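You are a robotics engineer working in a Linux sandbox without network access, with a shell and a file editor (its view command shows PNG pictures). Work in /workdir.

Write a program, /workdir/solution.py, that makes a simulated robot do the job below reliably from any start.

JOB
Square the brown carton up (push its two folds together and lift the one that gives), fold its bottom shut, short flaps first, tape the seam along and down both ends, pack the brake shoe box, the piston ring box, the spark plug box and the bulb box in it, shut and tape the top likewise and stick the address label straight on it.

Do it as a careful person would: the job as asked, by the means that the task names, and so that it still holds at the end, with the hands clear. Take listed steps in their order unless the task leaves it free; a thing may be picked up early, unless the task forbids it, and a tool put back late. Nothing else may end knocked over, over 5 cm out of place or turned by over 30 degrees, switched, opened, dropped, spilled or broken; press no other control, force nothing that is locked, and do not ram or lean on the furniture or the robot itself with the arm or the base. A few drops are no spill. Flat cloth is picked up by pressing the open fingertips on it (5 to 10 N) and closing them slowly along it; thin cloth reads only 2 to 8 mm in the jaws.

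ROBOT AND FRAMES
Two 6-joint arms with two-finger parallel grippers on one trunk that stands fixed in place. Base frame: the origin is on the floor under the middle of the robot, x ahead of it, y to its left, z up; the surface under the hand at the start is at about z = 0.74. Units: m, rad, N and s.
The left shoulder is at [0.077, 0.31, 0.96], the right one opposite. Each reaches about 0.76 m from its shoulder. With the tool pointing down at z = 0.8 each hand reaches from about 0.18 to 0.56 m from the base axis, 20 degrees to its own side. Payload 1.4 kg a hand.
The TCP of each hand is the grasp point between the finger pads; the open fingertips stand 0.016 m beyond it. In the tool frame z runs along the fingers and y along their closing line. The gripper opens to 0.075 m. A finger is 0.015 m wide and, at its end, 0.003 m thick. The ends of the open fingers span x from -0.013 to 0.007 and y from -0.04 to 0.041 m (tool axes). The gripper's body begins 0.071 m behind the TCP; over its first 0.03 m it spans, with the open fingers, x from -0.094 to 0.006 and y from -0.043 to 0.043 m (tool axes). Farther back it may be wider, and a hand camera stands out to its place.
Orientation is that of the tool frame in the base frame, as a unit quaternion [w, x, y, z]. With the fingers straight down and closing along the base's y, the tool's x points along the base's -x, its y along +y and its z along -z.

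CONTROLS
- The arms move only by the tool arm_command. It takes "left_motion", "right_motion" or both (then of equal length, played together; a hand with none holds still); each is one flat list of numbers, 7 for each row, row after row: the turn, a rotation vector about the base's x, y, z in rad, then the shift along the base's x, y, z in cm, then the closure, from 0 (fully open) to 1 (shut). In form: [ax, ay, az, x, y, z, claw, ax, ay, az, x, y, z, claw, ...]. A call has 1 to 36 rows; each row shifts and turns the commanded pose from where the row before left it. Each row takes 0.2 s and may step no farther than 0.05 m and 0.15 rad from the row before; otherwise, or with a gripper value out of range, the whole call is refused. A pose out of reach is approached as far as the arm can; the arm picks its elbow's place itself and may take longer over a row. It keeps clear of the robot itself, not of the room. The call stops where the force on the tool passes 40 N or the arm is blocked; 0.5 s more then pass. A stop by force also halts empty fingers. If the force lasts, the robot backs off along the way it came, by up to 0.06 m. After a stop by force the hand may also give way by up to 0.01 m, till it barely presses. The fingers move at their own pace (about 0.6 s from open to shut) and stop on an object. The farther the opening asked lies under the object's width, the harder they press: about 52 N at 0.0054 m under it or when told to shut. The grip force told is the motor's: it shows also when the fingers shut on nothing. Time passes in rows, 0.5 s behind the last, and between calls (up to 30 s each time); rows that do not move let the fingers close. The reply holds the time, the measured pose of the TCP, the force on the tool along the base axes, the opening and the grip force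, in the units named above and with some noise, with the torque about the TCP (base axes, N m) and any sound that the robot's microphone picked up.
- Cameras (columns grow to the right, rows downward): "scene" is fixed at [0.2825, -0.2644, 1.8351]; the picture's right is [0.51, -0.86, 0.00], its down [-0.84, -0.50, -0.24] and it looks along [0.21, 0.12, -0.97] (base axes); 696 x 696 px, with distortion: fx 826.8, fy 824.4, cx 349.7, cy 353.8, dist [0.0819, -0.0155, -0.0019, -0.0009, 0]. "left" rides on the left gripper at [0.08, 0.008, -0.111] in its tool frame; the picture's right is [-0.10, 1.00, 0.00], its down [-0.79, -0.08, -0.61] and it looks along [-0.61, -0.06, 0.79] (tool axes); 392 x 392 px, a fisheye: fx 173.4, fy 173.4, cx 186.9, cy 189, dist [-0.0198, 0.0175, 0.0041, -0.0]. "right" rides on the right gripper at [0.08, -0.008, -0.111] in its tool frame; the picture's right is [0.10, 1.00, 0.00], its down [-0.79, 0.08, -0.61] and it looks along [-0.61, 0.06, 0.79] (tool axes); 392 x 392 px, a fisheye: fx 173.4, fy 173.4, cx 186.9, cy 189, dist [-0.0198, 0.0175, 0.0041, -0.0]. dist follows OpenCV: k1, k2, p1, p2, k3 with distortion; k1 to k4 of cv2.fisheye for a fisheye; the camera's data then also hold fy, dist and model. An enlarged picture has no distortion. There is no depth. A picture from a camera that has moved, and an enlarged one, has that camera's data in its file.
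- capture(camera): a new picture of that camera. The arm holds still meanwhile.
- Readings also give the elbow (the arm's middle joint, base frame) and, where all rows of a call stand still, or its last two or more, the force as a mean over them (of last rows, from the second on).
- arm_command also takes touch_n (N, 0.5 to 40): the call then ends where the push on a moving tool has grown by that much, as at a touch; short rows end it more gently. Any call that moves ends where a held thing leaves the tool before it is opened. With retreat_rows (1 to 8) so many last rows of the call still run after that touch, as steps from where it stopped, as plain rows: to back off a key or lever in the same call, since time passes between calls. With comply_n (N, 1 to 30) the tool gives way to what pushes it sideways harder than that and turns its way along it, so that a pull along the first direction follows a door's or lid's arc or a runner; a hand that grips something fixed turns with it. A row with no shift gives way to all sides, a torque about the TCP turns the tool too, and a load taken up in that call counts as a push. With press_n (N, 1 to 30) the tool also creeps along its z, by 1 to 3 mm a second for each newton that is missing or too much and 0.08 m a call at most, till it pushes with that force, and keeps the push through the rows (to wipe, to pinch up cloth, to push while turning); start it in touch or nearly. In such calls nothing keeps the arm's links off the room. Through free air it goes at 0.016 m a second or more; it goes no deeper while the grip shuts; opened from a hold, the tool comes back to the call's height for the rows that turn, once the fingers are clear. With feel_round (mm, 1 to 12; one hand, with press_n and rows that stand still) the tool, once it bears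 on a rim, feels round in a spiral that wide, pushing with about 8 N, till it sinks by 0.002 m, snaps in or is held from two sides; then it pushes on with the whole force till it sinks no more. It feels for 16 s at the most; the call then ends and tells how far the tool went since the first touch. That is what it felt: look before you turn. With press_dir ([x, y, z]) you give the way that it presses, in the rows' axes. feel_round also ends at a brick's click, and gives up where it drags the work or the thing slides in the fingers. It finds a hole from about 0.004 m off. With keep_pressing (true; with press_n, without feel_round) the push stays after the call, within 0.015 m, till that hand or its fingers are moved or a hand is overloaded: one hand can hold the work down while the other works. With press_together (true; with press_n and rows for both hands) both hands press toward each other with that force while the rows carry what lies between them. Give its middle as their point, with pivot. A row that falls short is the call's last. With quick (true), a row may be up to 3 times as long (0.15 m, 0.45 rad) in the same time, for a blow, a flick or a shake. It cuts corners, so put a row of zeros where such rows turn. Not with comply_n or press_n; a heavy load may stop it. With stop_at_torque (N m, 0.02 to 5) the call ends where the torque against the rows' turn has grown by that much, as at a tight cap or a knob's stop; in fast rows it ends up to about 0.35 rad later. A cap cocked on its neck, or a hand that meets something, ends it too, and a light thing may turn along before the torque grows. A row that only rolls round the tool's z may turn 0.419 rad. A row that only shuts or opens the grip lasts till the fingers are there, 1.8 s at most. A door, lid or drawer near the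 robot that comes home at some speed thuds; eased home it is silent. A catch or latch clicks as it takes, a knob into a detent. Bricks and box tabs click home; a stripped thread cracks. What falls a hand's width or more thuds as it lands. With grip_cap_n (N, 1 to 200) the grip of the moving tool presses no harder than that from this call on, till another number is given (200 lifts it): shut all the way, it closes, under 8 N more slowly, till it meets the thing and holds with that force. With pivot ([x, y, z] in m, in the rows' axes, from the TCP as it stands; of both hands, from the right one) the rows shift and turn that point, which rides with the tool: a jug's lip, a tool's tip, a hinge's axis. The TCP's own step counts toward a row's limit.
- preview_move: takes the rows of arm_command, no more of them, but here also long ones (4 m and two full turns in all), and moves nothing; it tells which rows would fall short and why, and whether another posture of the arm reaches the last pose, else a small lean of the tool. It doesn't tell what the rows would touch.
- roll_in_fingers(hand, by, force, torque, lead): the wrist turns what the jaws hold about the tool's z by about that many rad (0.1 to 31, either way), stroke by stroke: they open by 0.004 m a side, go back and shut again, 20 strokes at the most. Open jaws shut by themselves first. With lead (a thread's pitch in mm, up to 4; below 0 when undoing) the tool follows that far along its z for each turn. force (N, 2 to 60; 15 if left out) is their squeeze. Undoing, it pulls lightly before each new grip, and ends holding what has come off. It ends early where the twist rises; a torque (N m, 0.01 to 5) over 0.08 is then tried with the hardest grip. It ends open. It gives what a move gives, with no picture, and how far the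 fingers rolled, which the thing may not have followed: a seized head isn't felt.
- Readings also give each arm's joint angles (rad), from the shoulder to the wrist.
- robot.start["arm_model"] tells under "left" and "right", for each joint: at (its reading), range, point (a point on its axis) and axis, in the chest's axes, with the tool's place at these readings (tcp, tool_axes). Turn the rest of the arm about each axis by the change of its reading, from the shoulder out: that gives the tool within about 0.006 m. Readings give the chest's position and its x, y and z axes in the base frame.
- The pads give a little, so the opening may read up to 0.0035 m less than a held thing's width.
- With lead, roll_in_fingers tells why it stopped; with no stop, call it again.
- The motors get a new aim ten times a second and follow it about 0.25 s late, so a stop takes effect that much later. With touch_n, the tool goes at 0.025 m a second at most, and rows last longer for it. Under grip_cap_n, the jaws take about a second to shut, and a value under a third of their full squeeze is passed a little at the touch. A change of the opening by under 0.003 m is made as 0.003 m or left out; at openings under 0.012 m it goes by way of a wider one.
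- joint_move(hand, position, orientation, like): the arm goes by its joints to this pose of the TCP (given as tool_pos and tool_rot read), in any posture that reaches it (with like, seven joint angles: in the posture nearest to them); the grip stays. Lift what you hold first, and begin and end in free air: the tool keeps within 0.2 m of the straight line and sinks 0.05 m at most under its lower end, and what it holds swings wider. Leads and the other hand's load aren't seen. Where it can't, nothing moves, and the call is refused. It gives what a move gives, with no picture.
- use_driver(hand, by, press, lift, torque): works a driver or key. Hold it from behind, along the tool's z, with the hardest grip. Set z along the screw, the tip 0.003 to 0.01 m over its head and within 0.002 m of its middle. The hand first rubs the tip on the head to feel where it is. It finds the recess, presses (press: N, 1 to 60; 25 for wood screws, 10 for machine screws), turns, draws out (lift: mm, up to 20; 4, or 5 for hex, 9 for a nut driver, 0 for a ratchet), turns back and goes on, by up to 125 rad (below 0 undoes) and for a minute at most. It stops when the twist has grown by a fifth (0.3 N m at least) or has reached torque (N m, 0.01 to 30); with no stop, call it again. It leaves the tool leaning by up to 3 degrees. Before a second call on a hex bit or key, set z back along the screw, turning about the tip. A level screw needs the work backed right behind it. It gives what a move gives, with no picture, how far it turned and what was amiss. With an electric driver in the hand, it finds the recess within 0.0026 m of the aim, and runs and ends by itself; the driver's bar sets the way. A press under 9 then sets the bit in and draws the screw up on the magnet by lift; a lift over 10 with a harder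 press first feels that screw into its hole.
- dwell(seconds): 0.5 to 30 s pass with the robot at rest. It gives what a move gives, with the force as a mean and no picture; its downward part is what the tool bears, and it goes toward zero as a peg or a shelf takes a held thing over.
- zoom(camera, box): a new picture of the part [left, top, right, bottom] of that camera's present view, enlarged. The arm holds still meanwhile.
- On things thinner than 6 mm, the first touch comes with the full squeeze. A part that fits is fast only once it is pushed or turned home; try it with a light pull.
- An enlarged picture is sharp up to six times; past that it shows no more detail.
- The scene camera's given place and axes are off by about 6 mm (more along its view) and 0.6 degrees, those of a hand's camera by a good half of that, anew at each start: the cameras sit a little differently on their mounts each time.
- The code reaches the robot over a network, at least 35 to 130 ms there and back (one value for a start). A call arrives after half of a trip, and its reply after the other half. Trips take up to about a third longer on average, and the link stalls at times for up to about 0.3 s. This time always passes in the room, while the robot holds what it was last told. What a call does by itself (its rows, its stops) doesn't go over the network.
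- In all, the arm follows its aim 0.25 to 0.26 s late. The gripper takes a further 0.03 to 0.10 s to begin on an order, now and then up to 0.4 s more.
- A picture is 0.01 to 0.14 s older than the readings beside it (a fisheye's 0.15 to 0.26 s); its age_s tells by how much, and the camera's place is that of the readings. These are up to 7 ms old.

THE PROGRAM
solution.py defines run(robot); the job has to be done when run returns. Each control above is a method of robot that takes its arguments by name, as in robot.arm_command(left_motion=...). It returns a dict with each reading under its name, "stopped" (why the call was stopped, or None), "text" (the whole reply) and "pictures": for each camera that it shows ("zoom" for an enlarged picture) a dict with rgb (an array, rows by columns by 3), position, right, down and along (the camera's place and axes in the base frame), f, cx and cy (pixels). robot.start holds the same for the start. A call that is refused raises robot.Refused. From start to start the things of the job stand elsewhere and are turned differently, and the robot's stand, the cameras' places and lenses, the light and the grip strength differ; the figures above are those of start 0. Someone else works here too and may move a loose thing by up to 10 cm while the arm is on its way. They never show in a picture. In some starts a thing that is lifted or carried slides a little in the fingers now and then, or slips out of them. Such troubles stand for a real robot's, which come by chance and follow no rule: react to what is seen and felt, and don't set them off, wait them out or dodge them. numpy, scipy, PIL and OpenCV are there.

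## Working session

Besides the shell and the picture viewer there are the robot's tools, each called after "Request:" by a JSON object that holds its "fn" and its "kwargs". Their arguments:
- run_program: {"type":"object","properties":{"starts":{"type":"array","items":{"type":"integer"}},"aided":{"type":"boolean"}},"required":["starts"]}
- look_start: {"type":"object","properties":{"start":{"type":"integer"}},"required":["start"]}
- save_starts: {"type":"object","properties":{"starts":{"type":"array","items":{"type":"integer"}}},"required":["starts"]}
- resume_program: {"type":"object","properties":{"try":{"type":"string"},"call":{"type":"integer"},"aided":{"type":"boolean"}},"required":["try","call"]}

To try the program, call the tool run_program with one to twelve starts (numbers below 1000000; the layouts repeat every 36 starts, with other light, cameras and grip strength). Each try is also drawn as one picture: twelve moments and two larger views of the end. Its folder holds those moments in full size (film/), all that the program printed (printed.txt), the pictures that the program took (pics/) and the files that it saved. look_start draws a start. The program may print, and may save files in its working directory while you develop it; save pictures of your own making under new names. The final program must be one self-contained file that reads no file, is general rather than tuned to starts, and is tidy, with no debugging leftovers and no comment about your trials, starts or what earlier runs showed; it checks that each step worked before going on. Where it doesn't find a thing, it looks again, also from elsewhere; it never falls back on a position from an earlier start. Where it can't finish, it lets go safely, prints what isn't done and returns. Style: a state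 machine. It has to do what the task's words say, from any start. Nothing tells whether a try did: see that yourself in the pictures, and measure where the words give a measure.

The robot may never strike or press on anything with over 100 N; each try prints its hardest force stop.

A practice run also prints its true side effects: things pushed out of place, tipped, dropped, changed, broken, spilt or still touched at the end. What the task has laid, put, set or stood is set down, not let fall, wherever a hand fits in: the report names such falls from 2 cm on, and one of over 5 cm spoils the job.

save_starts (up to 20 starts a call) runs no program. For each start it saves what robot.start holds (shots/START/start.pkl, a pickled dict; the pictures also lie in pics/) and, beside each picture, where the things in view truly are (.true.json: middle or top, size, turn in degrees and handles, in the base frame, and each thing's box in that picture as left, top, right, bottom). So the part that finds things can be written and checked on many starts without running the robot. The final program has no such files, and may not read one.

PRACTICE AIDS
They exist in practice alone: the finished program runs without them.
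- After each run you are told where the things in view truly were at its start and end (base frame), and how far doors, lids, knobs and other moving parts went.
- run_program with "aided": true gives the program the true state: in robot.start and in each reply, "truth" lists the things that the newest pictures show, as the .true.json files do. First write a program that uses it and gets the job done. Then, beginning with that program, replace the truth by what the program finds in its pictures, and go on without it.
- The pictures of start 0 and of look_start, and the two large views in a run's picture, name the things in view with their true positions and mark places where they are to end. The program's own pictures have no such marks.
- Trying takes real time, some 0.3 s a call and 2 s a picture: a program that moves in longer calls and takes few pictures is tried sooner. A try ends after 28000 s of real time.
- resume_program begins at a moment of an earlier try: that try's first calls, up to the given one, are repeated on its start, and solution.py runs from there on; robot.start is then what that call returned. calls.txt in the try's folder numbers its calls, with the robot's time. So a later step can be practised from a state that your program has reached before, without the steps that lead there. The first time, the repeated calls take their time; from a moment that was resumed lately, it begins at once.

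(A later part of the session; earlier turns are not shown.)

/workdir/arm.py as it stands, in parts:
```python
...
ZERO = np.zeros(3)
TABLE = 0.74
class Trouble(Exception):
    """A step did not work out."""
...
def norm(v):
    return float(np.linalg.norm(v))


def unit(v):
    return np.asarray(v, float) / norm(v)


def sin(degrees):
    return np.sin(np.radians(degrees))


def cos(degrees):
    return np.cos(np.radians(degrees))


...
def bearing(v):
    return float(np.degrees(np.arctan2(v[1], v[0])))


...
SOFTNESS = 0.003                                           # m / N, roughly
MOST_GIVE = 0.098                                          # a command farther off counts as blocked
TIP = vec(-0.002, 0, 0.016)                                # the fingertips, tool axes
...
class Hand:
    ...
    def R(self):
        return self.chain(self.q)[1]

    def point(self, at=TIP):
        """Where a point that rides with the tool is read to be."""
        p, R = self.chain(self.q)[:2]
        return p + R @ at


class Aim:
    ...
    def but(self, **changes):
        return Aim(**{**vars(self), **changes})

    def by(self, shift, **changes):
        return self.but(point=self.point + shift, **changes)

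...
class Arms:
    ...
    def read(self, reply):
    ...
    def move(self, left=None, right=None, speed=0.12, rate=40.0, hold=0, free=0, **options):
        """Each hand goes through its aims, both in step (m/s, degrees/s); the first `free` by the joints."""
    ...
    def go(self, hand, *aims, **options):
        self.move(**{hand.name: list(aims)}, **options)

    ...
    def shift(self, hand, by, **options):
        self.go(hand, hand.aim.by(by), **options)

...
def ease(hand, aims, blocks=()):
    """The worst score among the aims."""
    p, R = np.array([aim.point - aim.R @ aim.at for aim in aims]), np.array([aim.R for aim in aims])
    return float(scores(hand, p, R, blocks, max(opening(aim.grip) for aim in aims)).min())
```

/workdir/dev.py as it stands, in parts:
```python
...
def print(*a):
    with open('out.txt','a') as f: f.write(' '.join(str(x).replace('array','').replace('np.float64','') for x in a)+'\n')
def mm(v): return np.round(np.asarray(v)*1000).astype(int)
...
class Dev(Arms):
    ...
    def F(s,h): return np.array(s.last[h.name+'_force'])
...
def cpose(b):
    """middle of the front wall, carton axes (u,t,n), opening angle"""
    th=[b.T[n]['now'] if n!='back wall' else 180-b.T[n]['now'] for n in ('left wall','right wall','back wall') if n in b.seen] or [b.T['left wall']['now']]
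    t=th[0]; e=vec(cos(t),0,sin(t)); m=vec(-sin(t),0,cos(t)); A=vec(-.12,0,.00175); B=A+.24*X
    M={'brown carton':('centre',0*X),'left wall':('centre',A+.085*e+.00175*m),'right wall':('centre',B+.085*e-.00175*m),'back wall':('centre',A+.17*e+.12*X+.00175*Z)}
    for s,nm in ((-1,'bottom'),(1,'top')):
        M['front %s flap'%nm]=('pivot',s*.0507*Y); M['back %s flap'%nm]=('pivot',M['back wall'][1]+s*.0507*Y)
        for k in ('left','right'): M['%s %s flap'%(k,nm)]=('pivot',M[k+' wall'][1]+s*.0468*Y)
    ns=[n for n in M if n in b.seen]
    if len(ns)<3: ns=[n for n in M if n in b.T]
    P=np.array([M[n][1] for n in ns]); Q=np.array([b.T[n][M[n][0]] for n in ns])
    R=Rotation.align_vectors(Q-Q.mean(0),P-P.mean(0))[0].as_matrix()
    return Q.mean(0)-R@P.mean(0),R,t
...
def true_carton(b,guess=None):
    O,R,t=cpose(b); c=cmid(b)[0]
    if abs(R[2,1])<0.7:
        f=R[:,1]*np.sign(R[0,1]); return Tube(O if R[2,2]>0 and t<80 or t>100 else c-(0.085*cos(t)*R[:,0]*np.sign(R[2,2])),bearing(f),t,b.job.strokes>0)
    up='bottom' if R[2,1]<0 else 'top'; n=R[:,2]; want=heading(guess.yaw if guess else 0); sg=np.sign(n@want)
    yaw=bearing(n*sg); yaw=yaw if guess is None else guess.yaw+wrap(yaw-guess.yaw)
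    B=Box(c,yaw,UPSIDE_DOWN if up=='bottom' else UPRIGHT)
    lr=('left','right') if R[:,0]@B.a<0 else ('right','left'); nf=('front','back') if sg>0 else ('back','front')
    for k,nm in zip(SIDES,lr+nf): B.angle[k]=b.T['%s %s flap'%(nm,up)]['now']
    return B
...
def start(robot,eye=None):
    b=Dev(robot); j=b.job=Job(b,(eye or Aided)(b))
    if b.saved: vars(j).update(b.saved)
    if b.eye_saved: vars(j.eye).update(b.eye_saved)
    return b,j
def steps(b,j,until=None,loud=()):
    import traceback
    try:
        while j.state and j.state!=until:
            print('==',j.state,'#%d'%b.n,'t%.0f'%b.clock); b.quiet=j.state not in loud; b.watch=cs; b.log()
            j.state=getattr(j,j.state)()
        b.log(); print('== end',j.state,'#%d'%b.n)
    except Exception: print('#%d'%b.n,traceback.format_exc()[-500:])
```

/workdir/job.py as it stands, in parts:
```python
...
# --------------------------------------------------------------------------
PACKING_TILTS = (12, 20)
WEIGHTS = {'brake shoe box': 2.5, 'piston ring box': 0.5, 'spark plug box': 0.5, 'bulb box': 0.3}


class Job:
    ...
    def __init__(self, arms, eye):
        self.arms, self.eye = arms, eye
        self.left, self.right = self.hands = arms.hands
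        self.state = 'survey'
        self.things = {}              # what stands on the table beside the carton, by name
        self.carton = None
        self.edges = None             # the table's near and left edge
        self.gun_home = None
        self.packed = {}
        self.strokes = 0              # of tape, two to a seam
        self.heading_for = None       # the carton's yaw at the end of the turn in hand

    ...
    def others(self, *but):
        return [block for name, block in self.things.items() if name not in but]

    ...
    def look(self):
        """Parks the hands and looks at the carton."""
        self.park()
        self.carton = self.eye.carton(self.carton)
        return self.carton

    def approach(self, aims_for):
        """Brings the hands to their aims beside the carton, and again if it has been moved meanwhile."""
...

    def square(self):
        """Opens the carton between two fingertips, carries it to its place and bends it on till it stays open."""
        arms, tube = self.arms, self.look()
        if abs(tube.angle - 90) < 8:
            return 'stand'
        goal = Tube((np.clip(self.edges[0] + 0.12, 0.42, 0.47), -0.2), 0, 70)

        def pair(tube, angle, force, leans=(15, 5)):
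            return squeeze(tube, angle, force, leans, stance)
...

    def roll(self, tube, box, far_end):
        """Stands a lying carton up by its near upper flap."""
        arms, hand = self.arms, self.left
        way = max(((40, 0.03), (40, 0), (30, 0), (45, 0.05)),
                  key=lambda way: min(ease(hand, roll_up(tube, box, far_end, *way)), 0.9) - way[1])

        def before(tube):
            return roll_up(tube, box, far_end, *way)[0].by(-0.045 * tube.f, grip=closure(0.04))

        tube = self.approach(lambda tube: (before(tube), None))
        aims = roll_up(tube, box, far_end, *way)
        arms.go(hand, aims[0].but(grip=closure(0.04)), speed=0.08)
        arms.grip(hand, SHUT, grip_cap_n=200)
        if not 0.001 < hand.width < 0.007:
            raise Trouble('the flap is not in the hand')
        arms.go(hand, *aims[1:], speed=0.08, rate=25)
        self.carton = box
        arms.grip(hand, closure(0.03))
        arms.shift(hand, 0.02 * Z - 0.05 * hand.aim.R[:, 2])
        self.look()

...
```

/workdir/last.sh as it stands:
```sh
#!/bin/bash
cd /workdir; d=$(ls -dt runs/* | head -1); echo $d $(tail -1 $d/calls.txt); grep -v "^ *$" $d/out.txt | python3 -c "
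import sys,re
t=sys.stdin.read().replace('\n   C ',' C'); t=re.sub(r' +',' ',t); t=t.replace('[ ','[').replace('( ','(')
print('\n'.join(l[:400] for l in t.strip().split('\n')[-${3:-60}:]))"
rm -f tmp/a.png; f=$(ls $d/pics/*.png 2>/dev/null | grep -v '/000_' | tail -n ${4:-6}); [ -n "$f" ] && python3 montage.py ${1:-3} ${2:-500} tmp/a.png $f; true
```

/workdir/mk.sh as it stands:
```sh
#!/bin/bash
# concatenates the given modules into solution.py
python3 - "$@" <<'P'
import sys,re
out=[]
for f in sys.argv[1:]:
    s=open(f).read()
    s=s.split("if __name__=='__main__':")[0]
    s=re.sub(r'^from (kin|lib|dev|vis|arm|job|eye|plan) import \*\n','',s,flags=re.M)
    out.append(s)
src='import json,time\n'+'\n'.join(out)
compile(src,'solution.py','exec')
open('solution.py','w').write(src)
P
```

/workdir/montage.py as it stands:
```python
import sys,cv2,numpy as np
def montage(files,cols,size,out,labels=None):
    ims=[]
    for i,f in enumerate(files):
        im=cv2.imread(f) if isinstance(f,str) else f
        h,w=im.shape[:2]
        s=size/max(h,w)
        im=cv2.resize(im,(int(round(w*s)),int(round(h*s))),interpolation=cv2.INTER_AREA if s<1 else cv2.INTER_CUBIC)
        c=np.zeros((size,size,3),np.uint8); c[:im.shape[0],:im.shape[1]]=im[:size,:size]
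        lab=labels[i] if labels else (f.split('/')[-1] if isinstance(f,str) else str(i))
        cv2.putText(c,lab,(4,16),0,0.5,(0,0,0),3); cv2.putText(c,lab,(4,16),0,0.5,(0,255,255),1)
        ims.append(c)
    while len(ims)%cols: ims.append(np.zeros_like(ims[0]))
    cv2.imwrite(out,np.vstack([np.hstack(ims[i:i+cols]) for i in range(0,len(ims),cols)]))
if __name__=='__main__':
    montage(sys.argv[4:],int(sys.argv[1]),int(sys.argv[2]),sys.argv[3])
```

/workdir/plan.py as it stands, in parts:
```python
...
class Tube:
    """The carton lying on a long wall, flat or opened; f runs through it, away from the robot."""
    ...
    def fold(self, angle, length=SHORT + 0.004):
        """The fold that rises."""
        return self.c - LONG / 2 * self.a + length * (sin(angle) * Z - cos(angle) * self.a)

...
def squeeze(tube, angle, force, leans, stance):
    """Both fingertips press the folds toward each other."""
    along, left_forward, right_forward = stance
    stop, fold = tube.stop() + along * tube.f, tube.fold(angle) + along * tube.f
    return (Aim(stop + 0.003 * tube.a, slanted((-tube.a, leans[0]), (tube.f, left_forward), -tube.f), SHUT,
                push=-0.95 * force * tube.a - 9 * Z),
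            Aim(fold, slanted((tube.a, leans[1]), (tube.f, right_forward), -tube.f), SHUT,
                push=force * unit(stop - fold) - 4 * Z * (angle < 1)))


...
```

Request:
{"fn": "resume_program", "kwargs": {"try": "058_start20", "call": 39, "aided": true}}

```text
start 20: the program ran to its end; ended at 179 s after 66 calls; force stops 0; side effects: none; picture: runs/062_start20/film.png
truly, at the start (base frame, m): brown carton middle [0.45, -0.165, 0.742], turned -90.0 degrees; brake shoe box middle [0.313, 0.063, 0.758], turned -77.0 degrees; brown carton inside top [0.405, -0.165, 0.828], turned -90.0 degrees; piston ring box middle [0.407, 0.212, 0.75], turned 168.0 degrees; spark plug box middle [0.509, 0.239, 0.752], turned 155.0 degrees; bulb box middle [0.638, -0.043, 0.759], turned 2.0 degrees; address label middle [0.635, 0.15, 0.815], turned -90.0 degrees; brown carton front bottom flap middle [0.356, -0.165, 0.742], turned to 0.0 degrees (shut 90.0, open 0.0); brown carton left bottom flap middle [0.36, -0.13, 0.749], turned to 0.0 degrees (shut 90.0, open 0.0); brown carton left wall middle [0.45, -0.13, 0.749], turned to 2.0 degrees (shut 90.0, open 0.0); brown carton back bottom flap middle [0.356, -0.335, 0.752], turned to 0.0 degrees (shut 90.0, open 0.0); brown carton back wall middle [0.45, -0.335, 0.752], turned to 178.0 degrees (shut 90.0, open 0.0); brown carton left top flap middle [0.54, -0.13, 0.749], turned to 0.0 degrees (shut 90.0, open 0.0); brown carton front top flap middle [0.544, -0.165, 0.742], turned to 0.0 degrees (shut 90.0, open 0.0); brown carton back top flap middle [0.544, -0.335, 0.752], turned to 0.0 degrees (shut 90.0, open 0.0); label feeder middle [0.661, 0.15, 0.777], turned -90.0 degrees
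truly, at the end (base frame, m): brown carton middle [0.45, -0.132, 0.742], turned -94.0 degrees; brake shoe box middle [0.419, 0.357, 0.758], turned 7.0 degrees; brown carton inside top [0.405, -0.129, 0.828], turned -94.0 degrees; piston ring box middle [0.407, 0.212, 0.75], turned 168.0 degrees; spark plug box middle [0.509, 0.239, 0.752], turned 155.0 degrees; bulb box middle [0.328, 0.152, 0.759], turned -32.0 degrees; address label middle [0.635, 0.15, 0.815], turned -90.0 degrees; brown carton left wall middle [0.452, -0.097, 0.749], turned to 2.0 degrees (shut 90.0, open 0.0); brown carton right wall middle [0.434, -0.337, 0.745], turned to 2.0 degrees (shut 90.0, open 0.0); brown carton left bottom flap middle [0.363, -0.09, 0.749], turned to 0.0 degrees (shut 90.0, open 0.0); brown carton left top flap middle [0.542, -0.104, 0.749], turned to 0.0 degrees (shut 90.0, open 0.0); brown carton back wall middle [0.436, -0.302, 0.752], turned to 178.0 degrees (shut 90.0, open 0.0); brown carton right bottom flap middle [0.344, -0.33, 0.745], turned to -0.0 degrees (shut 90.0, open 0.0); brown carton front bottom flap middle [0.356, -0.125, 0.742], turned to 0.0 degrees (shut 90.0, open 0.0); red tape gun middle [0.484, -0.596, 0.769], turned 10.0 degrees; brown carton front top flap middle [0.543, -0.14, 0.742], turned to 0.1 degrees (shut 90.0, open 0.0)
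truly, parts that move: brown carton front bottom flap turns from 90 (shut) to 0 (open) degrees: 0 at the start, 0 to 0 on the way, 0 at the end; brown carton left bottom flap turns from 90 (shut) to 0 (open) degrees: 0 at the start, 0 to 0 on the way, 0 at the end; brown carton left wall turns from 90 (shut) to 0 (open) degrees: 2 at the start, 2 to 9.6 on the way, 2 at the end; brown carton back bottom flap turns from 90 (shut) to 0 (open) degrees: 0 at the start, 0 to 0 on the way, 0 at the end; brown carton back wall turns from 90 (shut) to 0 (open) degrees: 178 at the start, 170.5 to 178 on the way, 178 at the end; brown carton left top flap turns from 90 (shut) to 0 (open) degrees: 0 at the start, 0 to 0 on the way, 0 at the end; brown carton front top flap turns from 90 (shut) to 0 (open) degrees: 0 at the start, 0 to 0.2 on the way, 0.1 at the end; brown carton back top flap turns from 90 (shut) to 0 (open) degrees: 0 at the start, 0 to 0 on the way, 0 at the end
```

```bash
cd /workdir && ./last.sh 3 400
```

```text
runs/062_start20 105 179.4 s arm_command
resumed 058_start20 39 square dt -0.10 d 0.007
(15, 5) 14:2(14,-11) 16:2(18,-15) 18:2(18,-17) 20:9(21,-17) z 21 2 gap 397
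(15, -8) 14:2(18,-13) 16:2(17,-15) 18:2(17,-16) 20:9(19,-17) z 21 2 gap 401
(15, -20) 14:2(17,-12) 16:2(20,-14) 18:2(21,-16) 20:2(23,-18) 22:9(29,-17) z 19 2 gap 403
 #80 !limit left [0. 0. 5. 0. 0. 0.]
(3, -8) 14:2(13,-12) 16:2(18,-15) 18:2(19,-17) 20:2(21,-18) 22:2(26,-19) 24:2(25,-19) 26:2(23,-19) z 21 2 gap 400
 #81 !limit left [0. 0. 5. 0. 0. 0.]
(28, -8) 14:2(16,-11) 16:2(19,-13) 18:9(21,-14) z 19 1 gap 401
(15, 15) 14:2(18,-12) 16:2(18,-13) 18:2(20,-15) 20:2(21,-18) 22:2(28,-17) 24:2(30,-18) 26:2(32,-19) z 25 2 gap 394
```

```bash
cd /workdir && cat > exp.py <<'E'
def run(robot):
    global MOST_GIVE
    MOST_GIVE=0.115
    b,j=start(robot); L,R=b.hands; stance=(0,6,11); b.watch=cs
    def trial(leans,forces,lift=8,down=9):
        tube=true_carton(b); P=lambda a,f: (lambda l,r:(l.but(push=l.push+(9-down)*Z),r))(*squeeze(tube,a,f,leans,stance))
        side=lambda o,h: [a.by(o*x.side*tube.a+h*Z,push=ZERO) for x,a in zip(b.hands,P(0,0))]
        b.move(*[[a,c.but(push=-3*Z)] for a,c in zip(side(0.012,0.01),side(0.012,0))],speed=0.04,hold=1)
        b.move(*P(0,8),speed=0.04,hold=1); o=[]
        b.move(*P(lift,10),speed=0.04)
        for f in forces:
            b.move(*P(lift,f),speed=0.04,hold=2)
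            o.append('%d:%.0f(%d,%d)'%(f,cpose(b)[2],b.F(L)[1],b.F(R)[1]))
            if cpose(b)[2]>4: break
        print(leans,lift,down,*o[-2:],'z',mm(R.point()[2]-TABLE),mm(L.point()[2]-TABLE),'gap',mm(norm(R.point()-L.point())))
        b.move(*P(lift,8),speed=0.06)
        b.move(*[[a,c] for a,c in zip(P(0,6),side(0.012,0.01))],speed=0.04)
    for leans,k in (((28,-8),{}),((36,-8),{}),((44,-8),{}),((32,0),{}),((32,8),{}),((32,-16),{}),((32,-8),dict(lift=4)),((32,-8),dict(lift=18)),((32,-8),dict(down=3)),((32,-8),dict(down=15))):
        try: trial(leans,(13,15,16,17,18,19,20,21),**k)
        except Trouble as e: print(leans,e); break
E
./mk.sh arm.py plan.py job.py dev.py exp.py
```

```text
(no output)
```

Request:
{"fn": "resume_program", "kwargs": {"try": "058_start20", "call": 39, "aided": true}}

```text
start 20: the program ran to its end; ended at 219 s after 89 calls; force stops 0; side effects: none; picture: runs/063_start20/film.png
truly, at the start (base frame, m): brown carton middle [0.45, -0.165, 0.742], turned -90.0 degrees; brake shoe box middle [0.313, 0.063, 0.758], turned -77.0 degrees; brown carton inside top [0.405, -0.165, 0.828], turned -90.0 degrees; piston ring box middle [0.407, 0.212, 0.75], turned 168.0 degrees; spark plug box middle [0.509, 0.239, 0.752], turned 155.0 degrees; bulb box middle [0.638, -0.043, 0.759], turned 2.0 degrees; address label middle [0.635, 0.15, 0.815], turned -90.0 degrees; brown carton front bottom flap middle [0.356, -0.165, 0.742], turned to 0.0 degrees (shut 90.0, open 0.0); brown carton left bottom flap middle [0.36, -0.13, 0.749], turned to 0.0 degrees (shut 90.0, open 0.0); brown carton left wall middle [0.45, -0.13, 0.749], turned to 2.0 degrees (shut 90.0, open 0.0); brown carton back bottom flap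 middle [0.356, -0.335, 0.752], turned to 0.0 degrees (shut 90.0, open 0.0); brown carton back wall middle [0.45, -0.335, 0.752], turned to 178.0 degrees (shut 90.0, open 0.0); brown carton left top flap middle [0.54, -0.13, 0.749], turned to 0.0 degrees (shut 90.0, open 0.0); brown carton front top flap middle [0.544, -0.165, 0.742], turned to 0.0 degrees (shut 90.0, open 0.0); brown carton back top flap middle [0.544, -0.335, 0.752], turned to 0.0 degrees (shut 90.0, open 0.0); label feeder middle [0.661, 0.15, 0.777], turned -90.0 degrees
truly, at the end (base frame, m): brown carton middle [0.458, -0.077, 0.742], turned -97.0 degrees; brake shoe box middle [0.419, 0.357, 0.758], turned 7.0 degrees; brown carton inside top [0.414, -0.072, 0.828], turned -97.0 degrees; piston ring box middle [0.407, 0.212, 0.75], turned 168.0 degrees; spark plug box middle [0.509, 0.239, 0.752], turned 155.0 degrees; bulb box middle [0.328, 0.152, 0.759], turned -32.0 degrees; address label middle [0.635, 0.15, 0.815], turned -90.0 degrees; brown carton left wall middle [0.462, -0.043, 0.749], turned to 2.0 degrees (shut 90.0, open 0.0); brown carton right wall middle [0.433, -0.281, 0.745], turned to 2.0 degrees (shut 90.0, open 0.0); brown carton left bottom flap middle [0.373, -0.032, 0.749], turned to 0.0 degrees (shut 90.0, open 0.0); brown carton right bottom flap middle [0.344, -0.27, 0.745], turned to -0.0 degrees (shut 90.0, open 0.0); brown carton left top flap middle [0.551, -0.053, 0.749], turned to 0.0 degrees (shut 90.0, open 0.0); brown carton back wall middle [0.437, -0.246, 0.752], turned to 178.0 degrees (shut 90.0, open 0.0); brown carton front bottom flap middle [0.365, -0.066, 0.742], turned to 0.1 degrees (shut 90.0, open 0.0); brown carton back bottom flap middle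 [0.344, -0.235, 0.752], turned to 0.0 degrees (shut 90.0, open 0.0); brown carton front top flap middle [0.551, -0.089, 0.742], turned to 0.1 degrees (shut 90.0, open 0.0)
truly, parts that move: brown carton front bottom flap turns from 90 (shut) to 0 (open) degrees: 0 at the start, 0 to 0.1 on the way, 0.1 at the end; brown carton left bottom flap turns from 90 (shut) to 0 (open) degrees: 0 at the start, 0 to 0 on the way, 0 at the end; brown carton left wall turns from 90 (shut) to 0 (open) degrees: 2 at the start, 2 to 19.9 on the way, 2 at the end; brown carton back bottom flap turns from 90 (shut) to 0 (open) degrees: 0 at the start, 0 to 0 on the way, 0 at the end; brown carton back wall turns from 90 (shut) to 0 (open) degrees: 178 at the start, 160.1 to 178 on the way, 178 at the end; brown carton left top flap turns from 90 (shut) to 0 (open) degrees: 0 at the start, 0 to 0 on the way, 0 at the end; brown carton front top flap turns from 90 (shut) to 0 (open) degrees: 0 at the start, 0 to 0.1 on the way, 0.1 at the end; brown carton back top flap turns from 90 (shut) to 0 (open) degrees: 0 at the start, 0 to 0 on the way, 0 at the end
```

```bash
cd /workdir && ./last.sh 3 400
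```

```text
runs/063_start20 128 219.0 s arm_command
resumed 058_start20 39 square dt -0.10 d 0.007
(28, -8) 8 9 15:2(19,-13) 16:9(19,-13) z 19 1 gap 403
(36, -8) 8 9 19:2(21,-17) 20:9(21,-16) z 20 1 gap 400
(44, -8) 8 9 17:2(20,-14) 18:8(20,-14) z 19 0 gap 401
(32, 0) 8 9 16:2(19,-13) 17:9(19,-14) z 21 1 gap 400
(32, 8) 8 9 20:2(23,-17) 21:2(22,-17) z 23 1 gap 397
(32, -16) 8 9 15:2(18,-12) 16:6(18,-13) z 20 1 gap 406
(32, -8) 4 9 16:2(18,-13) 17:5(19,-14) z 9 1 gap 404
(32, -8) 18 9 15:2(19,-13) 16:4(20,-13) z 51 1 gap 403
(32, -8) 8 3 13:10(13,-12) z 23 2 gap 405
(32, -8) 8 15 13:9(17,-8) z 21 0 gap 405
```

```bash
cd /workdir && python3 - <<'E'
import re
s=open('arm.py').read()
s=s.replace("MOST_GIVE = 0.098 ","MOST_GIVE = 0.112 ")
open('arm.py','w').write(s)
s=open('job.py').read()
a=s.index("    def square(self):"); b=s.index("    def roll(self")
new='''    def open_up(self, tube, stance, leans):
        """Squeezes the folds and lifts the right one; tells whether the carton has opened."""
        arms, first = self.arms, max(8, tube.angle)

        def press(*steps, **options):
            pairs = [squeeze(tube, angle, force, leans, stance) for angle, force in steps]
            arms.move(*map(list, zip(*pairs)), **{'speed': 0.05, **options})
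            return norm(self.left.point() - self.right.point())

        def beside(out, up, push):
            return [aim.by(out * hand.side * tube.a + up * Z, push=push * Z)
                    for hand, aim in zip(self.hands, squeeze(tube, tube.angle, 0, leans, stance))]

        arms.move(*beside(0.02, 0.02, 0))
        arms.move(*beside(0.02, 0, -3), speed=0.04, hold=1)
        press((tube.angle, 0), (tube.angle, 8), speed=0.04, hold=1)
        if tube.angle > 25:
            return True
        before = press((first, 12), hold=1)
        press((first, 21), hold=2)
        if before - press((first + 8, 20), (first + 28, 12), hold=1) > 0.009:
            return True
        press((first, 10), (tube.angle, 6), speed=0.04)
        arms.move(*beside(0.02, 0.01, 0), speed=0.05)
        return False

    def square(self):
        """Opens the carton between two fingertips, carries it to its place and bends it on till it stays open."""
        arms, tube = self.arms, self.look()
        if abs(tube.angle - 90) < 8:
            return 'stand'
        goal = Tube((np.clip(self.edges[0] + 0.12, 0.42, 0.47), -0.2), 0, 70)
        leans = SQUEEZE_LEANS[self.setbacks % len(SQUEEZE_LEANS)]

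        def merit(stance):
            aims = squeeze(tube, tube.angle, 18, leans, stance), squeeze(tube, 60, 8, (58, 0), stance)
            return (sum(min(ease(hand, both, self.others()), 0.7) for hand, both in zip(self.hands, zip(*aims)))
                    - abs(stance[0]) * 3 - abs(stance[1] - 6) / 150 - abs(stance[2] - 11) / 100)

        stance = max(product((0, 0.035, -0.035), (-8, 6, 16, 26, 35), (0, 11, 20, 28)), key=merit)
        tube = self.approach(lambda tube: [aim.by(0.02 * hand.side * tube.a + 0.06 * Z) for hand, aim
                                           in zip(self.hands, squeeze(tube, tube.angle, 0, leans, stance))])
        if not self.open_up(tube, stance, leans):
            raise Trouble('the carton does not open')
        left, right = squeeze(tube, 60, 8, (58, 0), stance)
        left_end, right_end = squeeze(goal, 60, 8, (58, 0), (stance[0], 6, 11))
        arms.move(left, right, speed=0.06, rate=20)
        arms.move([aim.by(0.012 * Z, push=aim.push * (1, 1, 0) + 2 * Z) for aim in (left, left_end)] + [left_end],
                  [right.by(0.012 * Z), right_end.by(0.012 * Z), right_end], speed=0.06, rate=20)

        def wall(angle, push):
            return right_end.but(point=goal.fold(angle, 0.168) - 0.004 * (sin(angle) * goal.a + cos(angle) * Z), push=push)

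        arms.go(self.right, *(wall(angle, 4 * unit(goal.a - Z)) for angle in (75, 90, 105, 115)), speed=0.06)
        arms.go(self.left, left_end.by(0.01 * goal.a + 0.005 * Z, push=ZERO), left_end.by(0.16 * goal.a + 0.1 * Z, push=ZERO))
        arms.go(self.right, wall(130, -2 * Z), wall(148, -2 * Z), speed=0.06, hold=3)
        arms.go(self.right, *(wall(angle, ZERO) for angle in (130, 115, 100, 85)), speed=0.06)
        arms.shift(self.right, 0.08 * Z - 0.05 * goal.a)
        self.carton = Tube(goal.c + 0.03 * goal.a, 0, 90)
        if abs(self.look().angle - 90) > 10:
            raise Trouble('the carton does not stay square')
        return 'stand'

'''
s=s[:a]+new+s[b:]
s=s.replace("PACKING_TILTS = (12, 20)\n","PACKING_TILTS = (12, 20)\nSQUEEZE_LEANS = ((30, -10), (24, -16), (35, -4), (18, -6))\n")
s=s.replace("        self.strokes = 0 ","        self.setbacks = 0             # in the present state\n        self.strokes = 0 ")
open('job.py','w').write(s)
s=open('dev.py').read()
s=s.replace("t=th[0]; e=","t=th[0]; e=")
s=s.replace("return Tube(O if R[2,2]>0 and t<80 or t>100 else c-(0.085*cos(t)*R[:,0]*np.sign(R[2,2])),bearing(f),t,b.job.strokes>0)","return Tube(O if R[2,2]>0 and t<80 or t>100 else c-(0.085*cos(t)*R[:,0]*np.sign(R[2,2])),bearing(f),t if t>2.5 else 0,b.job.strokes>0)")
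open('dev.py','w').write(s)
E
cat > exp.py <<'E'
def run(robot):
    b,j=start(robot); steps(b,j,until='tape',loud=('square',))
E
./mk.sh arm.py plan.py job.py dev.py exp.py
```

```text
(no output)
```

Request:
{"fn": "resume_program", "kwargs": {"try": "058_start20", "call": 39, "aided": true}}

```text
start 20: the program ran to its end; ended at 92 s after 9 calls; force stops 1, the hardest at 40 N; side effects: spares carton back is still touched; picture: runs/064_start20/film.png
truly, at the start (base frame, m): brown carton middle [0.45, -0.165, 0.742], turned -90.0 degrees; brake shoe box middle [0.313, 0.063, 0.758], turned -77.0 degrees; brown carton inside top [0.405, -0.165, 0.828], turned -90.0 degrees; piston ring box middle [0.407, 0.212, 0.75], turned 168.0 degrees; spark plug box middle [0.509, 0.239, 0.752], turned 155.0 degrees; bulb box middle [0.638, -0.043, 0.759], turned 2.0 degrees; address label middle [0.635, 0.15, 0.815], turned -90.0 degrees; brown carton front bottom flap middle [0.356, -0.165, 0.742], turned to 0.0 degrees (shut 90.0, open 0.0); brown carton left bottom flap middle [0.36, -0.13, 0.749], turned to 0.0 degrees (shut 90.0, open 0.0); brown carton left wall middle [0.45, -0.13, 0.749], turned to 2.0 degrees (shut 90.0, open 0.0); brown carton back bottom flap middle [0.356, -0.335, 0.752], turned to 0.0 degrees (shut 90.0, open 0.0); brown carton back wall middle [0.45, -0.335, 0.752], turned to 178.0 degrees (shut 90.0, open 0.0); brown carton left top flap middle [0.54, -0.13, 0.749], turned to 0.0 degrees (shut 90.0, open 0.0); brown carton front top flap middle [0.544, -0.165, 0.742], turned to 0.0 degrees (shut 90.0, open 0.0); brown carton back top flap middle [0.544, -0.335, 0.752], turned to 0.0 degrees (shut 90.0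, open 0.0); label feeder middle [0.661, 0.15, 0.777], turned -90.0 degrees
truly, at the end (base frame, m): brown carton middle [0.45, -0.161, 0.742], turned -90.0 degrees; brake shoe box middle [0.419, 0.357, 0.758], turned 7.0 degrees; brown carton inside top [0.405, -0.161, 0.829], turned -90.0 degrees; piston ring box middle [0.407, 0.212, 0.75], turned 168.0 degrees; spark plug box middle [0.509, 0.239, 0.752], turned 155.0 degrees; bulb box middle [0.328, 0.152, 0.759], turned -32.0 degrees; address label middle [0.635, 0.15, 0.815], turned -90.0 degrees; brown carton left wall middle [0.45, -0.126, 0.749], turned to 2.0 degrees (shut 90.0, open 0.0); brown carton back wall middle [0.45, -0.331, 0.752], turned to 178.0 degrees (shut 90.0, open 0.0); brown carton left bottom flap middle [0.36, -0.126, 0.749], turned to 0.0 degrees (shut 90.0, open 0.0); brown carton left top flap middle [0.54, -0.126, 0.749], turned to 0.0 degrees (shut 90.0, open 0.0); red tape gun middle [0.484, -0.596, 0.769], turned 10.0 degrees; brown carton back bottom flap middle [0.357, -0.331, 0.752], turned to 0.0 degrees (shut 90.0, open 0.0); brown carton back top flap middle [0.544, -0.331, 0.752], turned to 0.0 degrees (shut 90.0, open 0.0); brown carton front bottom flap middle [0.356, -0.161, 0.742], turned to 0.0 degrees (shut 90.0, open 0.0); brown carton front top flap middle [0.544, -0.161, 0.742], turned to 0.0 degrees (shut 90.0, open 0.0)
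truly, parts that move: brown carton front bottom flap turns from 90 (shut) to 0 (open) degrees: 0 at the start, 0 to 0 on the way, 0 at the end; brown carton left bottom flap turns from 90 (shut) to 0 (open) degrees: 0 at the start, 0 to 0 on the way, 0 at the end; brown carton left wall turns from 90 (shut) to 0 (open) degrees: 2 at the start, 2 to 2 on the way, 2 at the end; brown carton back bottom flap turns from 90 (shut) to 0 (open) degrees: 0 at the start, 0 to 0 on the way, 0 at the end; brown carton back wall turns from 90 (shut) to 0 (open) degrees: 178 at the start, 178 to 178 on the way, 178 at the end; brown carton left top flap turns from 90 (shut) to 0 (open) degrees: 0 at the start, 0 to 0 on the way, 0 at the end; brown carton front top flap turns from 90 (shut) to 0 (open) degrees: 0 at the start, 0 to 0 on the way, 0 at the end; brown carton back top flap turns from 90 (shut) to 0 (open) degrees: 0 at the start, 0 to 0 on the way, 0 at the end
```

```bash
cd /workdir && ./last.sh 3 400
```

```text
runs/064_start20 48 92.4 s arm_command
resumed 058_start20 39 square dt -0.10 d 0.007
== square #39 t72
#40 l[221 500 1006] e[1 0 6] F[1 0 2] w0.6 C [450 -250 747] y-0 p90 th2 
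#41 r[219 -501 1006] e[-1 -1 6] F[1 0 2] C [450 -250 747] y-0 p90 th2 
 #42 C [450 -250 747] y-0 p90 th2 d [0 0] 0
#43 l[447 -20 799] e[-3 1 -1] F[-6 2 -1] w0.6 C [450 -250 747] y-0 p90 th2 
#44 r[448 -476 797] e[-2 3 -3] F[-5 2 1] C [450 -250 747] y-0 p90 th2 
#46 l[444 -21 757] e[-6 0 -3] F[0 1 1] w0.6 r[446 -478 759] e[-4 1 -1] F[0 0 2] C [450 -250 747] y-0 p90 th2 
#47 l[443 -20 740] e[-7 1 0] F[-1 1 6] r[444 -477 739] e[-6 2 -1] F[0 0 5] C [450 -250 747] y-0 p90 th2 
#48 l[443 -26 740] e[0 0 0] F[2 0 1] w0.6 r[448 -455 739] e[0 0 0] F[-1 1 4] C [450 -246 747] y0 p90 th2 
#48 ] * hold for hand, c in commands.items()}, **options)
 ~~~~~~~~~^^^^^^^^^^^^^^^^^^^^^^^^^^^^^^^^^^^^^^^^^^^^^^^^^^^^^^^^^^^^^^^^^^^^^^
 File "solution.py", line 1324, in play
 try: super().play(commands,**o)
 ~~~~~~~~~~~~^^^^^^^^^^^^^^
 File "solution.py", line 367, in play
 raise Trouble('a move was cut short: ' + why[:110])
<run_path>.Trouble: a move was cut short: stopped in row 8 (left hand): the force on the tool passed its limit at 40 N (the readings are from after the
```

```bash
cd /workdir && python3 - <<'E'
s=open('plan.py').read()
s=s.replace("push=-0.95 * force * tube.a - 9 * Z),","push=-0.95 * force * tube.a - (2 + force / 4) * Z),")
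s=s.replace("push=force * unit(stop - fold) - 4 * Z * (angle < 1)))","push=force * unit(stop - fold) - 2 * Z * (angle < 1)))")
open('plan.py','w').write(s)
s=open('job.py').read()
s=s.replace("""        arms.move(*beside(0.02, 0, -3), speed=0.04, hold=1)
        press((tube.angle, 0), (tube.angle, 8), speed=0.04, hold=1)""","""        arms.move(*beside(0.02, 0, -2), speed=0.035, hold=1)
        press((tube.angle, 0), (tube.angle, 8), speed=0.025, hold=1)""")
open('job.py','w').write(s)
s=open('dev.py').read()
s=s.replace("except Exception: print('#%d'%b.n,traceback.format_exc()[-500:])","except Trouble as e: print('#%d'%b.n,'TROUBLE',e,[f.lineno and f.name for f in traceback.extract_tb(e.__traceback__)][1:-2])\n    except Exception: print('#%d'%b.n,traceback.format_exc()[-700:])")
open('dev.py','w').write(s)
E
./mk.sh arm.py plan.py job.py dev.py exp.py
```

```text
(no output)
```

Request:
{"fn": "resume_program", "kwargs": {"try": "058_start20", "call": 39, "aided": true}}

```text
start 20: the program ran to its end; ended at 124 s after 22 calls; force stops 0; side effects: none; picture: runs/065_start20/film.png
truly, at the start (base frame, m): brown carton middle [0.45, -0.165, 0.742], turned -90.0 degrees; brake shoe box middle [0.313, 0.063, 0.758], turned -77.0 degrees; brown carton inside top [0.405, -0.165, 0.828], turned -90.0 degrees; piston ring box middle [0.407, 0.212, 0.75], turned 168.0 degrees; spark plug box middle [0.509, 0.239, 0.752], turned 155.0 degrees; bulb box middle [0.638, -0.043, 0.759], turned 2.0 degrees; address label middle [0.635, 0.15, 0.815], turned -90.0 degrees; brown carton front bottom flap middle [0.356, -0.165, 0.742], turned to 0.0 degrees (shut 90.0, open 0.0); brown carton left bottom flap middle [0.36, -0.13, 0.749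], turned to 0.0 degrees (shut 90.0, open 0.0); brown carton left wall middle [0.45, -0.13, 0.749], turned to 2.0 degrees (shut 90.0, open 0.0); brown carton back bottom flap middle [0.356, -0.335, 0.752], turned to 0.0 degrees (shut 90.0, open 0.0); brown carton back wall middle [0.45, -0.335, 0.752], turned to 178.0 degrees (shut 90.0, open 0.0); brown carton left top flap middle [0.54, -0.13, 0.749], turned to 0.0 degrees (shut 90.0, open 0.0); brown carton front top flap middle [0.544, -0.165, 0.742], turned to 0.0 degrees (shut 90.0, open 0.0); brown carton back top flap middle [0.544, -0.335, 0.752], turned to 0.0 degrees (shut 90.0, open 0.0); label feeder middle [0.661, 0.15, 0.777], turned -90.0 degrees
truly, at the end (base frame, m): brown carton middle [0.419, -0.148, 0.742], turned -90.0 degrees; brake shoe box middle [0.419, 0.357, 0.758], turned 7.0 degrees; brown carton inside top [0.374, -0.148, 0.828], turned -90.0 degrees; piston ring box middle [0.407, 0.212, 0.75], turned 168.0 degrees; spark plug box middle [0.509, 0.239, 0.752], turned 155.0 degrees; bulb box middle [0.328, 0.152, 0.759], turned -32.0 degrees; address label middle [0.635, 0.15, 0.815], turned -90.0 degrees; brown carton right bottom flap middle [0.328, -0.289, 0.826], turned to -0.0 degrees (shut 90.0, open 0.0); brown carton back bottom flap middle [0.325, -0.187, 0.911], turned to 0.0 degrees (shut 90.0, open 0.0); brown carton right wall middle [0.418, -0.29, 0.826], turned to 76.5 degrees (shut 90.0, open 0.0); brown carton back wall middle [0.419, -0.188, 0.911], turned to 103.5 degrees (shut 90.0, open 0.0); red tape gun middle [0.484, -0.596, 0.769], turned 10.0 degrees; brown carton right top flap middle [0.508, -0.29, 0.826], turned to -0.0 degrees (shut 90.0, open 0.0);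 brown carton back top flap middle [0.512, -0.188, 0.911], turned to 0.0 degrees (shut 90.0, open 0.0)
truly, parts that move: brown carton front bottom flap turns from 90 (shut) to 0 (open) degrees: 0 at the start, 0 to 0.1 on the way, 0.1 at the end; brown carton left bottom flap turns from 90 (shut) to 0 (open) degrees: 0 at the start, 0 to 0 on the way, 0 at the end; brown carton left wall turns from 90 (shut) to 0 (open) degrees: 2 at the start, 2 to 135 on the way, 76.5 at the end; brown carton back bottom flap turns from 90 (shut) to 0 (open) degrees: 0 at the start, 0 to 0 on the way, 0 at the end; brown carton back wall turns from 90 (shut) to 0 (open) degrees: 178 at the start, 45 to 178 on the way, 103.5 at the end; brown carton left top flap turns from 90 (shut) to 0 (open) degrees: 0 at the start, 0 to 1 on the way, 1 at the end; brown carton front top flap turns from 90 (shut) to 0 (open) degrees: 0 at the start, 0 to 0.2 on the way, 0.2 at the end; brown carton back top flap turns from 90 (shut) to 0 (open) degrees: 0 at the start, 0 to 0 on the way, 0 at the end
```

```bash
cd /workdir && ./last.sh 3 400
```

```text
runs/065_start20 61 124.2 s zoom
resumed 064_start20 39 square dt 0.00 d 0.000
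== square #39 t72
#40 l[221 500 1006] e[1 0 6] F[1 0 2] w0.6 C [450 -250 747] y-0 p90 th2 
#41 r[220 -501 1007] e[0 -1 7] F[1 0 2] C [450 -250 747] y-0 p90 th2 
 #42 C [450 -250 747] y-0 p90 th2 d [0 0] 0
#43 l[449 -22 801] e[-1 -1 1] F[-6 3 0] w0.6 C [450 -250 747] y0 p90 th2 
#44 r[446 -476 797] e[-4 3 -3] F[-5 2 -1] C [450 -250 747] y-0 p90 th2 
#46 l[444 -21 758] e[-6 0 -2] F[0 0 2] w0.6 r[445 -477 758] e[-4 2 -2] F[0 0 1] C [450 -250 747] y-0 p90 th2 
#47 l[444 -21 740] e[-6 0 0] F[-1 2 5] r[445 -476 739] e[-4 3 -1] F[1 0 4] C [450 -250 747] y-0 p90 th2 
#48 l[447 -47 741] e[-3 -6 1] F[-3 9 4] r[449 -458 738] e[-1 1 -2] F[3 -8 1] C [451 -251 747] y-0 p90 th2 
#49 l[447 -47 741] e[-3 -6 1] F[-6 13 6] r[444 -454 761] e[-6 4 -3] F[1 -11 -2] C [449 -250 758] y-1 p90 r3 th2 
#50 l[445 -50 741] e[-5 -8 1] F[-7 21 8] r[443 -449 763] e[-6 8 -2] F[-1 -18 -1] C [449 -249 759] y-1 p90 th10 
#51 l[446 -47 741] e[-4 -6 1] F[-3 11 7] r[445 -415 843] e[-4 11 1] F[-1 -9 2] C [450 -231 800] y-1 p90 th41 
#52 l[449 -47 740] e[-1 -6 0] F[1 4 4] r[447 -355 890] e[-3 17 -1] F[-1 -4 2] C [451 -199 823] y-1 p90 th67 
#53 l[415 -85 741] e[-5 -9 1] F[-2 6 4] r[414 -377 887] e[-6 30 -4] F[1 -2 5] C [417 -229 827] y-0 p90 th74 
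#54 r[415 -246 889] e[-5 6 -5] F[0 -2 2] C [417 -160 825] y1 p91 th120 
#55 l[425 87 837] e[5 3 -3] F[0 0 -1] w0.6 C [418 -143 823] y0 p90 th110 
#56 r[419 -190 833] e[-1 -10 0] F[0 -1 4] C [419 -92 804] y-0 p90 th135 
#57 r[419 -338 906] e[-1 1 -1] F[-6 0 -2] C [419 -167 826] y-0 p90 th77 
#58 r[425 -389 990] e[5 0 3] F[-5 2 -3] C [419 -168 827] y-0 p90 th76 
#59 l[224 502 1007] e[4 2 7] F[2 0 2] w0.6 C [419 -168 826] y-0 p90 th76 
#60 r[218 -498 1002] e[-2 2 2] F[2 -1 2] C [419 -168 827] y-0 p90 th76 
 #61 C [419 -168 827] y-0 p90 th76 d [-1 22] -0
#61 TROUBLE the carton does not stay square []
```

```bash
cd /workdir && for r in 014 015 016 017 018 019 020; do echo == $r; grep -o "lw=[0-9]*\|rw=[0-9]*\|th[0-9]*\|^[0-9.]* |" runs/${r}*/out.txt | tr '\n' ' ' | cut -c1-700; echo; done; grep -n "135\|148\|150" runs/01[5-9]*/solution.py runs/02[0-4]*/solution.py | cut -c1-260 | head
```

```text
== 014
1.6 | 3.0 | 11.8 | 15.3 | 18.2 | th th 22.7 | 24.6 | 

== 015
2.3 | 4.1 | 5.4 | 14.2 | 17.6 | 21.9 | 25.3 | 26.5 | 27.7 | 28.9 | 30.1 | 32.0 | 33.6 | 35.2 | 36.8 | 38.4 | 

== 016
31.4 | 32.5 | 33.8 | 35.6 | 37.2 | 38.8 | 40.5 | 42.0 | 45.1 | 

== 017
29.5 | 30.9 | 32.1 | 33.8 | 35.4 | 37.0 | 39.1 | 40.7 | 42.3 | 43.9 | 47.5 | 

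== 018
2.3 | 3.7 | 5.5 | 8.9 | th th th 10.5 | th 12.8 | th 14.6 | th 15.8 | th 17.0 | th 18.2 | th 19.5 | th 20.9 | th 22.3 | th 23.7 | th 24.9 | th 26.9 | th th 

== 019
14.4 | th 15.8 | th 17.1 | th 18.3 | th 19.5 | th 20.7 | th 22.0 | th 23.2 | th 

== 020
th th th th th th th th 
```

```bash
cd /workdir && cut -c1-200 runs/019*/out.txt | tail -9;  cut -c1-200 runs/020*/out.txt | tail -12; tail -22 runs/020*/solution.py | cut -c1-260
```

```text
   C mid [ 0.452 -0.156  0.835] u [ 0.01 -1.    0.06] t [ 1.    0.01 -0.  ] th 2 
19.5 | l [ 0.433 -0.038  0.76 ] e[ 19  88 -57] r[18  4  9] F[-1 22  4] w0.0 | r [ 0.444 -0.446  0.785] e[  39 -124  -38] r[-25 -16   1] F[  2 -25   0] w0.0
   C mid [ 0.452 -0.155  0.835] u [ 0.01 -1.    0.06] t [1.   0.01 0.  ] th 2 
20.7 | l [ 0.433 -0.038  0.76 ] e[ 23  97 -65] r[19  5 11] F[ 0 25  4] w0.0 | r [ 0.444 -0.445  0.785] e[  42 -134  -42] r[-27 -17   1] F[  1 -27  -1] w0.0
   C mid [ 0.452 -0.155  0.835] u [ 0.01 -1.    0.06] t [1.   0.01 0.  ] th 2 
22.0 | l [ 0.433 -0.039  0.76 ] e[ 27 104 -73] r[21  5 12] F[-1 27  4] w0.0 | r [ 0.442 -0.444  0.784] e[  44 -143  -48] r[-29 -19   2] F[  2 -30   0] w0.0
   C mid [ 0.452 -0.155  0.835] u [ 0.01 -1.    0.06] t [1.   0.01 0.  ] th 2 
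23.2 | l [ 0.432 -0.04   0.761] e[ 32 112 -81] r[23  5 13] F[ 0 30  4] w0.0 | r [ 0.443 -0.443  0.784] e[  48 -152  -52] r[-32 -21   3] F[  0 -32   0] w0.0
   C mid [ 0.452 -0.155  0.835] u [ 0.01 -1.    0.06] t [ 1.    0.01 -0.  ] th 2 
(14, 18, 10, -20) [(array([ 0.437, -0.118,  0.785]), 26, array([-6.,  6.,  1.])), (array([ 0.43 , -0.374,  0.769]), 4, array([ 5., -1., -1.]))] [ 0.451 -0.109  0.742] 2.0 178.0
(14, 18, 0, -20) [(array([ 0.439, -0.13 ,  0.779]), 18, array([-7.,  7.,  1.])), (array([ 0.43 , -0.374,  0.769]), 4, array([ 5., -1., -1.]))] [ 0.451 -0.109  0.742] 2.0 178.0
(14, 18, 0, -10) [(array([ 0.437, -0.128,  0.778]), 17, array([-7.,  7.,  2.])), (array([ 0.421, -0.369,  0.773]), -5, array([-0.,  1., -2.]))] [ 0.451 -0.109  0.742] 2.0 178.0
(14, 18, 0, 0) [(array([ 0.437, -0.128,  0.778]), 17, array([-7.,  8.,  0.])), (array([ 0.423, -0.37 ,  0.794]), -15, array([-5.,  3.,  1.]))] [ 0.451 -0.109  0.742] 2.0 178.0
  !ff no ik left [ 0.4464 -0.0407  0.7555]
  !unreachable left 8 of 9 [ 0.4379 -0.1084  0.7665] None
  STOP  ["left hand out of reach, approached as far as the arm can: row 3 (row 3: the arm can't take that pose from this posture; short by 0"]
(14, 18, -10, 0) [(array([ 0.442, -0.111,  0.78 ]), 11, array([-3.,  2.,  1.])), (array([ 0.423, -0.369,  0.795]), -15, array([-5.,  3.,  0.]))] [ 0.451 -0.109  0.742] 2.0 178.0
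  !ff no ik left [ 0.4464 -0.0407  0.7555]
  !unreachable left 8 of 8 [ 0.4425 -0.101   0.7761] None
  STOP  ["left hand out of reach, approached as far as the arm can: row 1 (row 1: the arm can't take that pose from this posture; short by 0"]
(14, 18, -10, -10) [(array([ 0.438, -0.104,  0.769]), 10, array([ 1., -2.,  3.])), (array([ 0.423, -0.369,  0.794]), -15, array([-2.,  1.,  1.]))] [ 0.451 -0.109  0.742] 2.0 178.0
def run(b):
    O,u,w=carton(b)
    A=O-0.122*u; B=O+0.12*u; C=B+0.172*u
    RL=lambda a: frame(-Z+0.1*w+np.tan(np.radians(a))*u,-w); RR=lambda a: frame(-Z-np.tan(np.radians(a))*u+0.2*w,-w)
    zl,zr=0.0,0.002
    def pose(th,f,al,ar):
        t=np.radians(th); c=B+0.175*(np.cos(t)*u+np.sin(t)*Z)+zr*Z; d=unit(A-c); l=RL(al); r=RR(ar)
        return dict(left=[ff('left',tip(A-0.003*u+zl*Z,l),l,f*u*0.95-5*Z)],right=[ff('right',tip(c,r),r,f*d-(2*Z if th<1 else 0))])
    def go(*a):
        b.path(**pose(*a),v=0.012,w=0.08,hold=1,quiet=True)
        print(a,[(np.round(b.pose(h)[0],3),round(np.degrees(np.arctan2(b.pose(h)[1][:,2]@u,-b.pose(h)[1][2,2]))),np.round(b.F(h))) for h in H],np.round(b.T['brown carton']['centre'],3),b.T['left wall']['now'],b.T['back wall']['now'])
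    go(0,8,20,10)
    for al,ar in ((20,10),(20,0),(20,-10),(20,-20),(10,-20),(0,-20),(0,-10),(0,0),(-10,0),(-10,-10)):
        go(14,18,al,ar)
        if cpose(b)[2]>6: break
    else: return
    b.look(O+0.08*u,0.35)
    for th,f in ((25,20),(35,14),(45,10),(60,8),(75,7),(90,6),(100,6)):
        go(th,f,np.interp(th,[14,60],[al,58]),np.interp(th,[14,60],[ar,0]))
    b.look(O+0.08*u,0.35)
    b.rel('right',0.1*u+0.04*Z); cs(b); b.take(b.r.dwell(seconds=5)); cs(b)
    b.look(O+0.08*u,0.35)
```

```bash
cd /workdir && for r in 022 023 024 025; do echo == $r;  grep -o "th [0-9]*\|th[0-9][0-9]*\|^[0-9.]* |" runs/${r}*/out.txt | tr '\n' ' ' | cut -c1-600; echo; done; tail -14 runs/023*/solution.py | cut -c1-300; tail -14 runs/024*/solution.py | cut -c1-300
```

```text
== 022
th 53 th 37 

== 023

== 024
th 76 th 92 

== 025
th 92 th 92 th 91 th 75 th 75 th 75 th 76 th 67 th 54 th 54 

    def th(): return b.T['left wall']['now'],b.T['brown carton']['centre'][2]
    def at(t,f):
        c=B+0.174*(cos(t)*u+sin(t)*Z); b.go(b.right,r0.but(point=c,push=f*unit(A-c)),speed=0.06)
    def release():
        b.go(b.right,b.right.aim.by(0.06*u+0.04*Z,push=ZERO),speed=0.2); o=[th()]
        for s in (0.5,0.5,0.5,1,2,4,8,16): b.wait(s); o.append(th())
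        print([x[0] for x in o])
    b.wait(30); print(th()); release()
    t=th()[0]
    c=B+0.16*(cos(t)*u+sin(t)*Z); b.go(b.right,r0.but(point=c+0.05*u+0.06*Z,push=ZERO),r0.but(point=c+0.05*u,push=ZERO),r0.but(point=c+0.01*u,push=ZERO)); print(th())
    b.go(b.left,b.left.aim.but(R=frame(-Z+0.1*w+np.tan(np.radians(66))*u,-w)))
    for t in (70,85,100,110,120): at(t,7); print(th())
    b.look(O+0.08*u,0.3)
    release()
    l,r=b.left.aim,b.right.aim
    fl=l.push*[1,1,0]-0.4*7*Z*0
    b.move([l.by(0.012*Z,push=fl+2*Z),l.by(0.012*Z+0.11*u,push=fl+2*Z),l.by(0.11*u)],[r.by(0.012*Z),r.by(0.012*Z+0.11*u),r.by(0.11*u)],speed=0.06); cs(b)
    O=O+0.11*u; A=O-0.121*u; B=O+0.12*u
    def at(t,f):
        c=B+0.168*(cos(t)*u+sin(t)*Z)+0.004*(sin(t)*u-cos(t)*Z); return r.but(point=c,push=f)
    b.go(b.right,*[at(t,4*unit(-u-Z)) for t in (75,90,105,115)],speed=0.06); print(th())
    b.go(b.left,b.left.aim.by(-0.01*u+0.005*Z,push=ZERO),b.left.aim.by(-0.16*u+0.09*Z,push=ZERO)); print(th())
    for t in (130,145,160): b.go(b.right,at(t,-2*Z),speed=0.06); print(th())
    b.wait(5); b.look(O,0.3)
    for t in (145,130,115,100,90,80,70): b.go(b.right,at(t,ZERO),speed=0.06); print(th())
    b.shift(b.right,0.05*u+0.08*Z); o=[]
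    for s in (0.5,2,8,16): b.wait(s); o.append(th()[0])
    print(o); cs(b)
```

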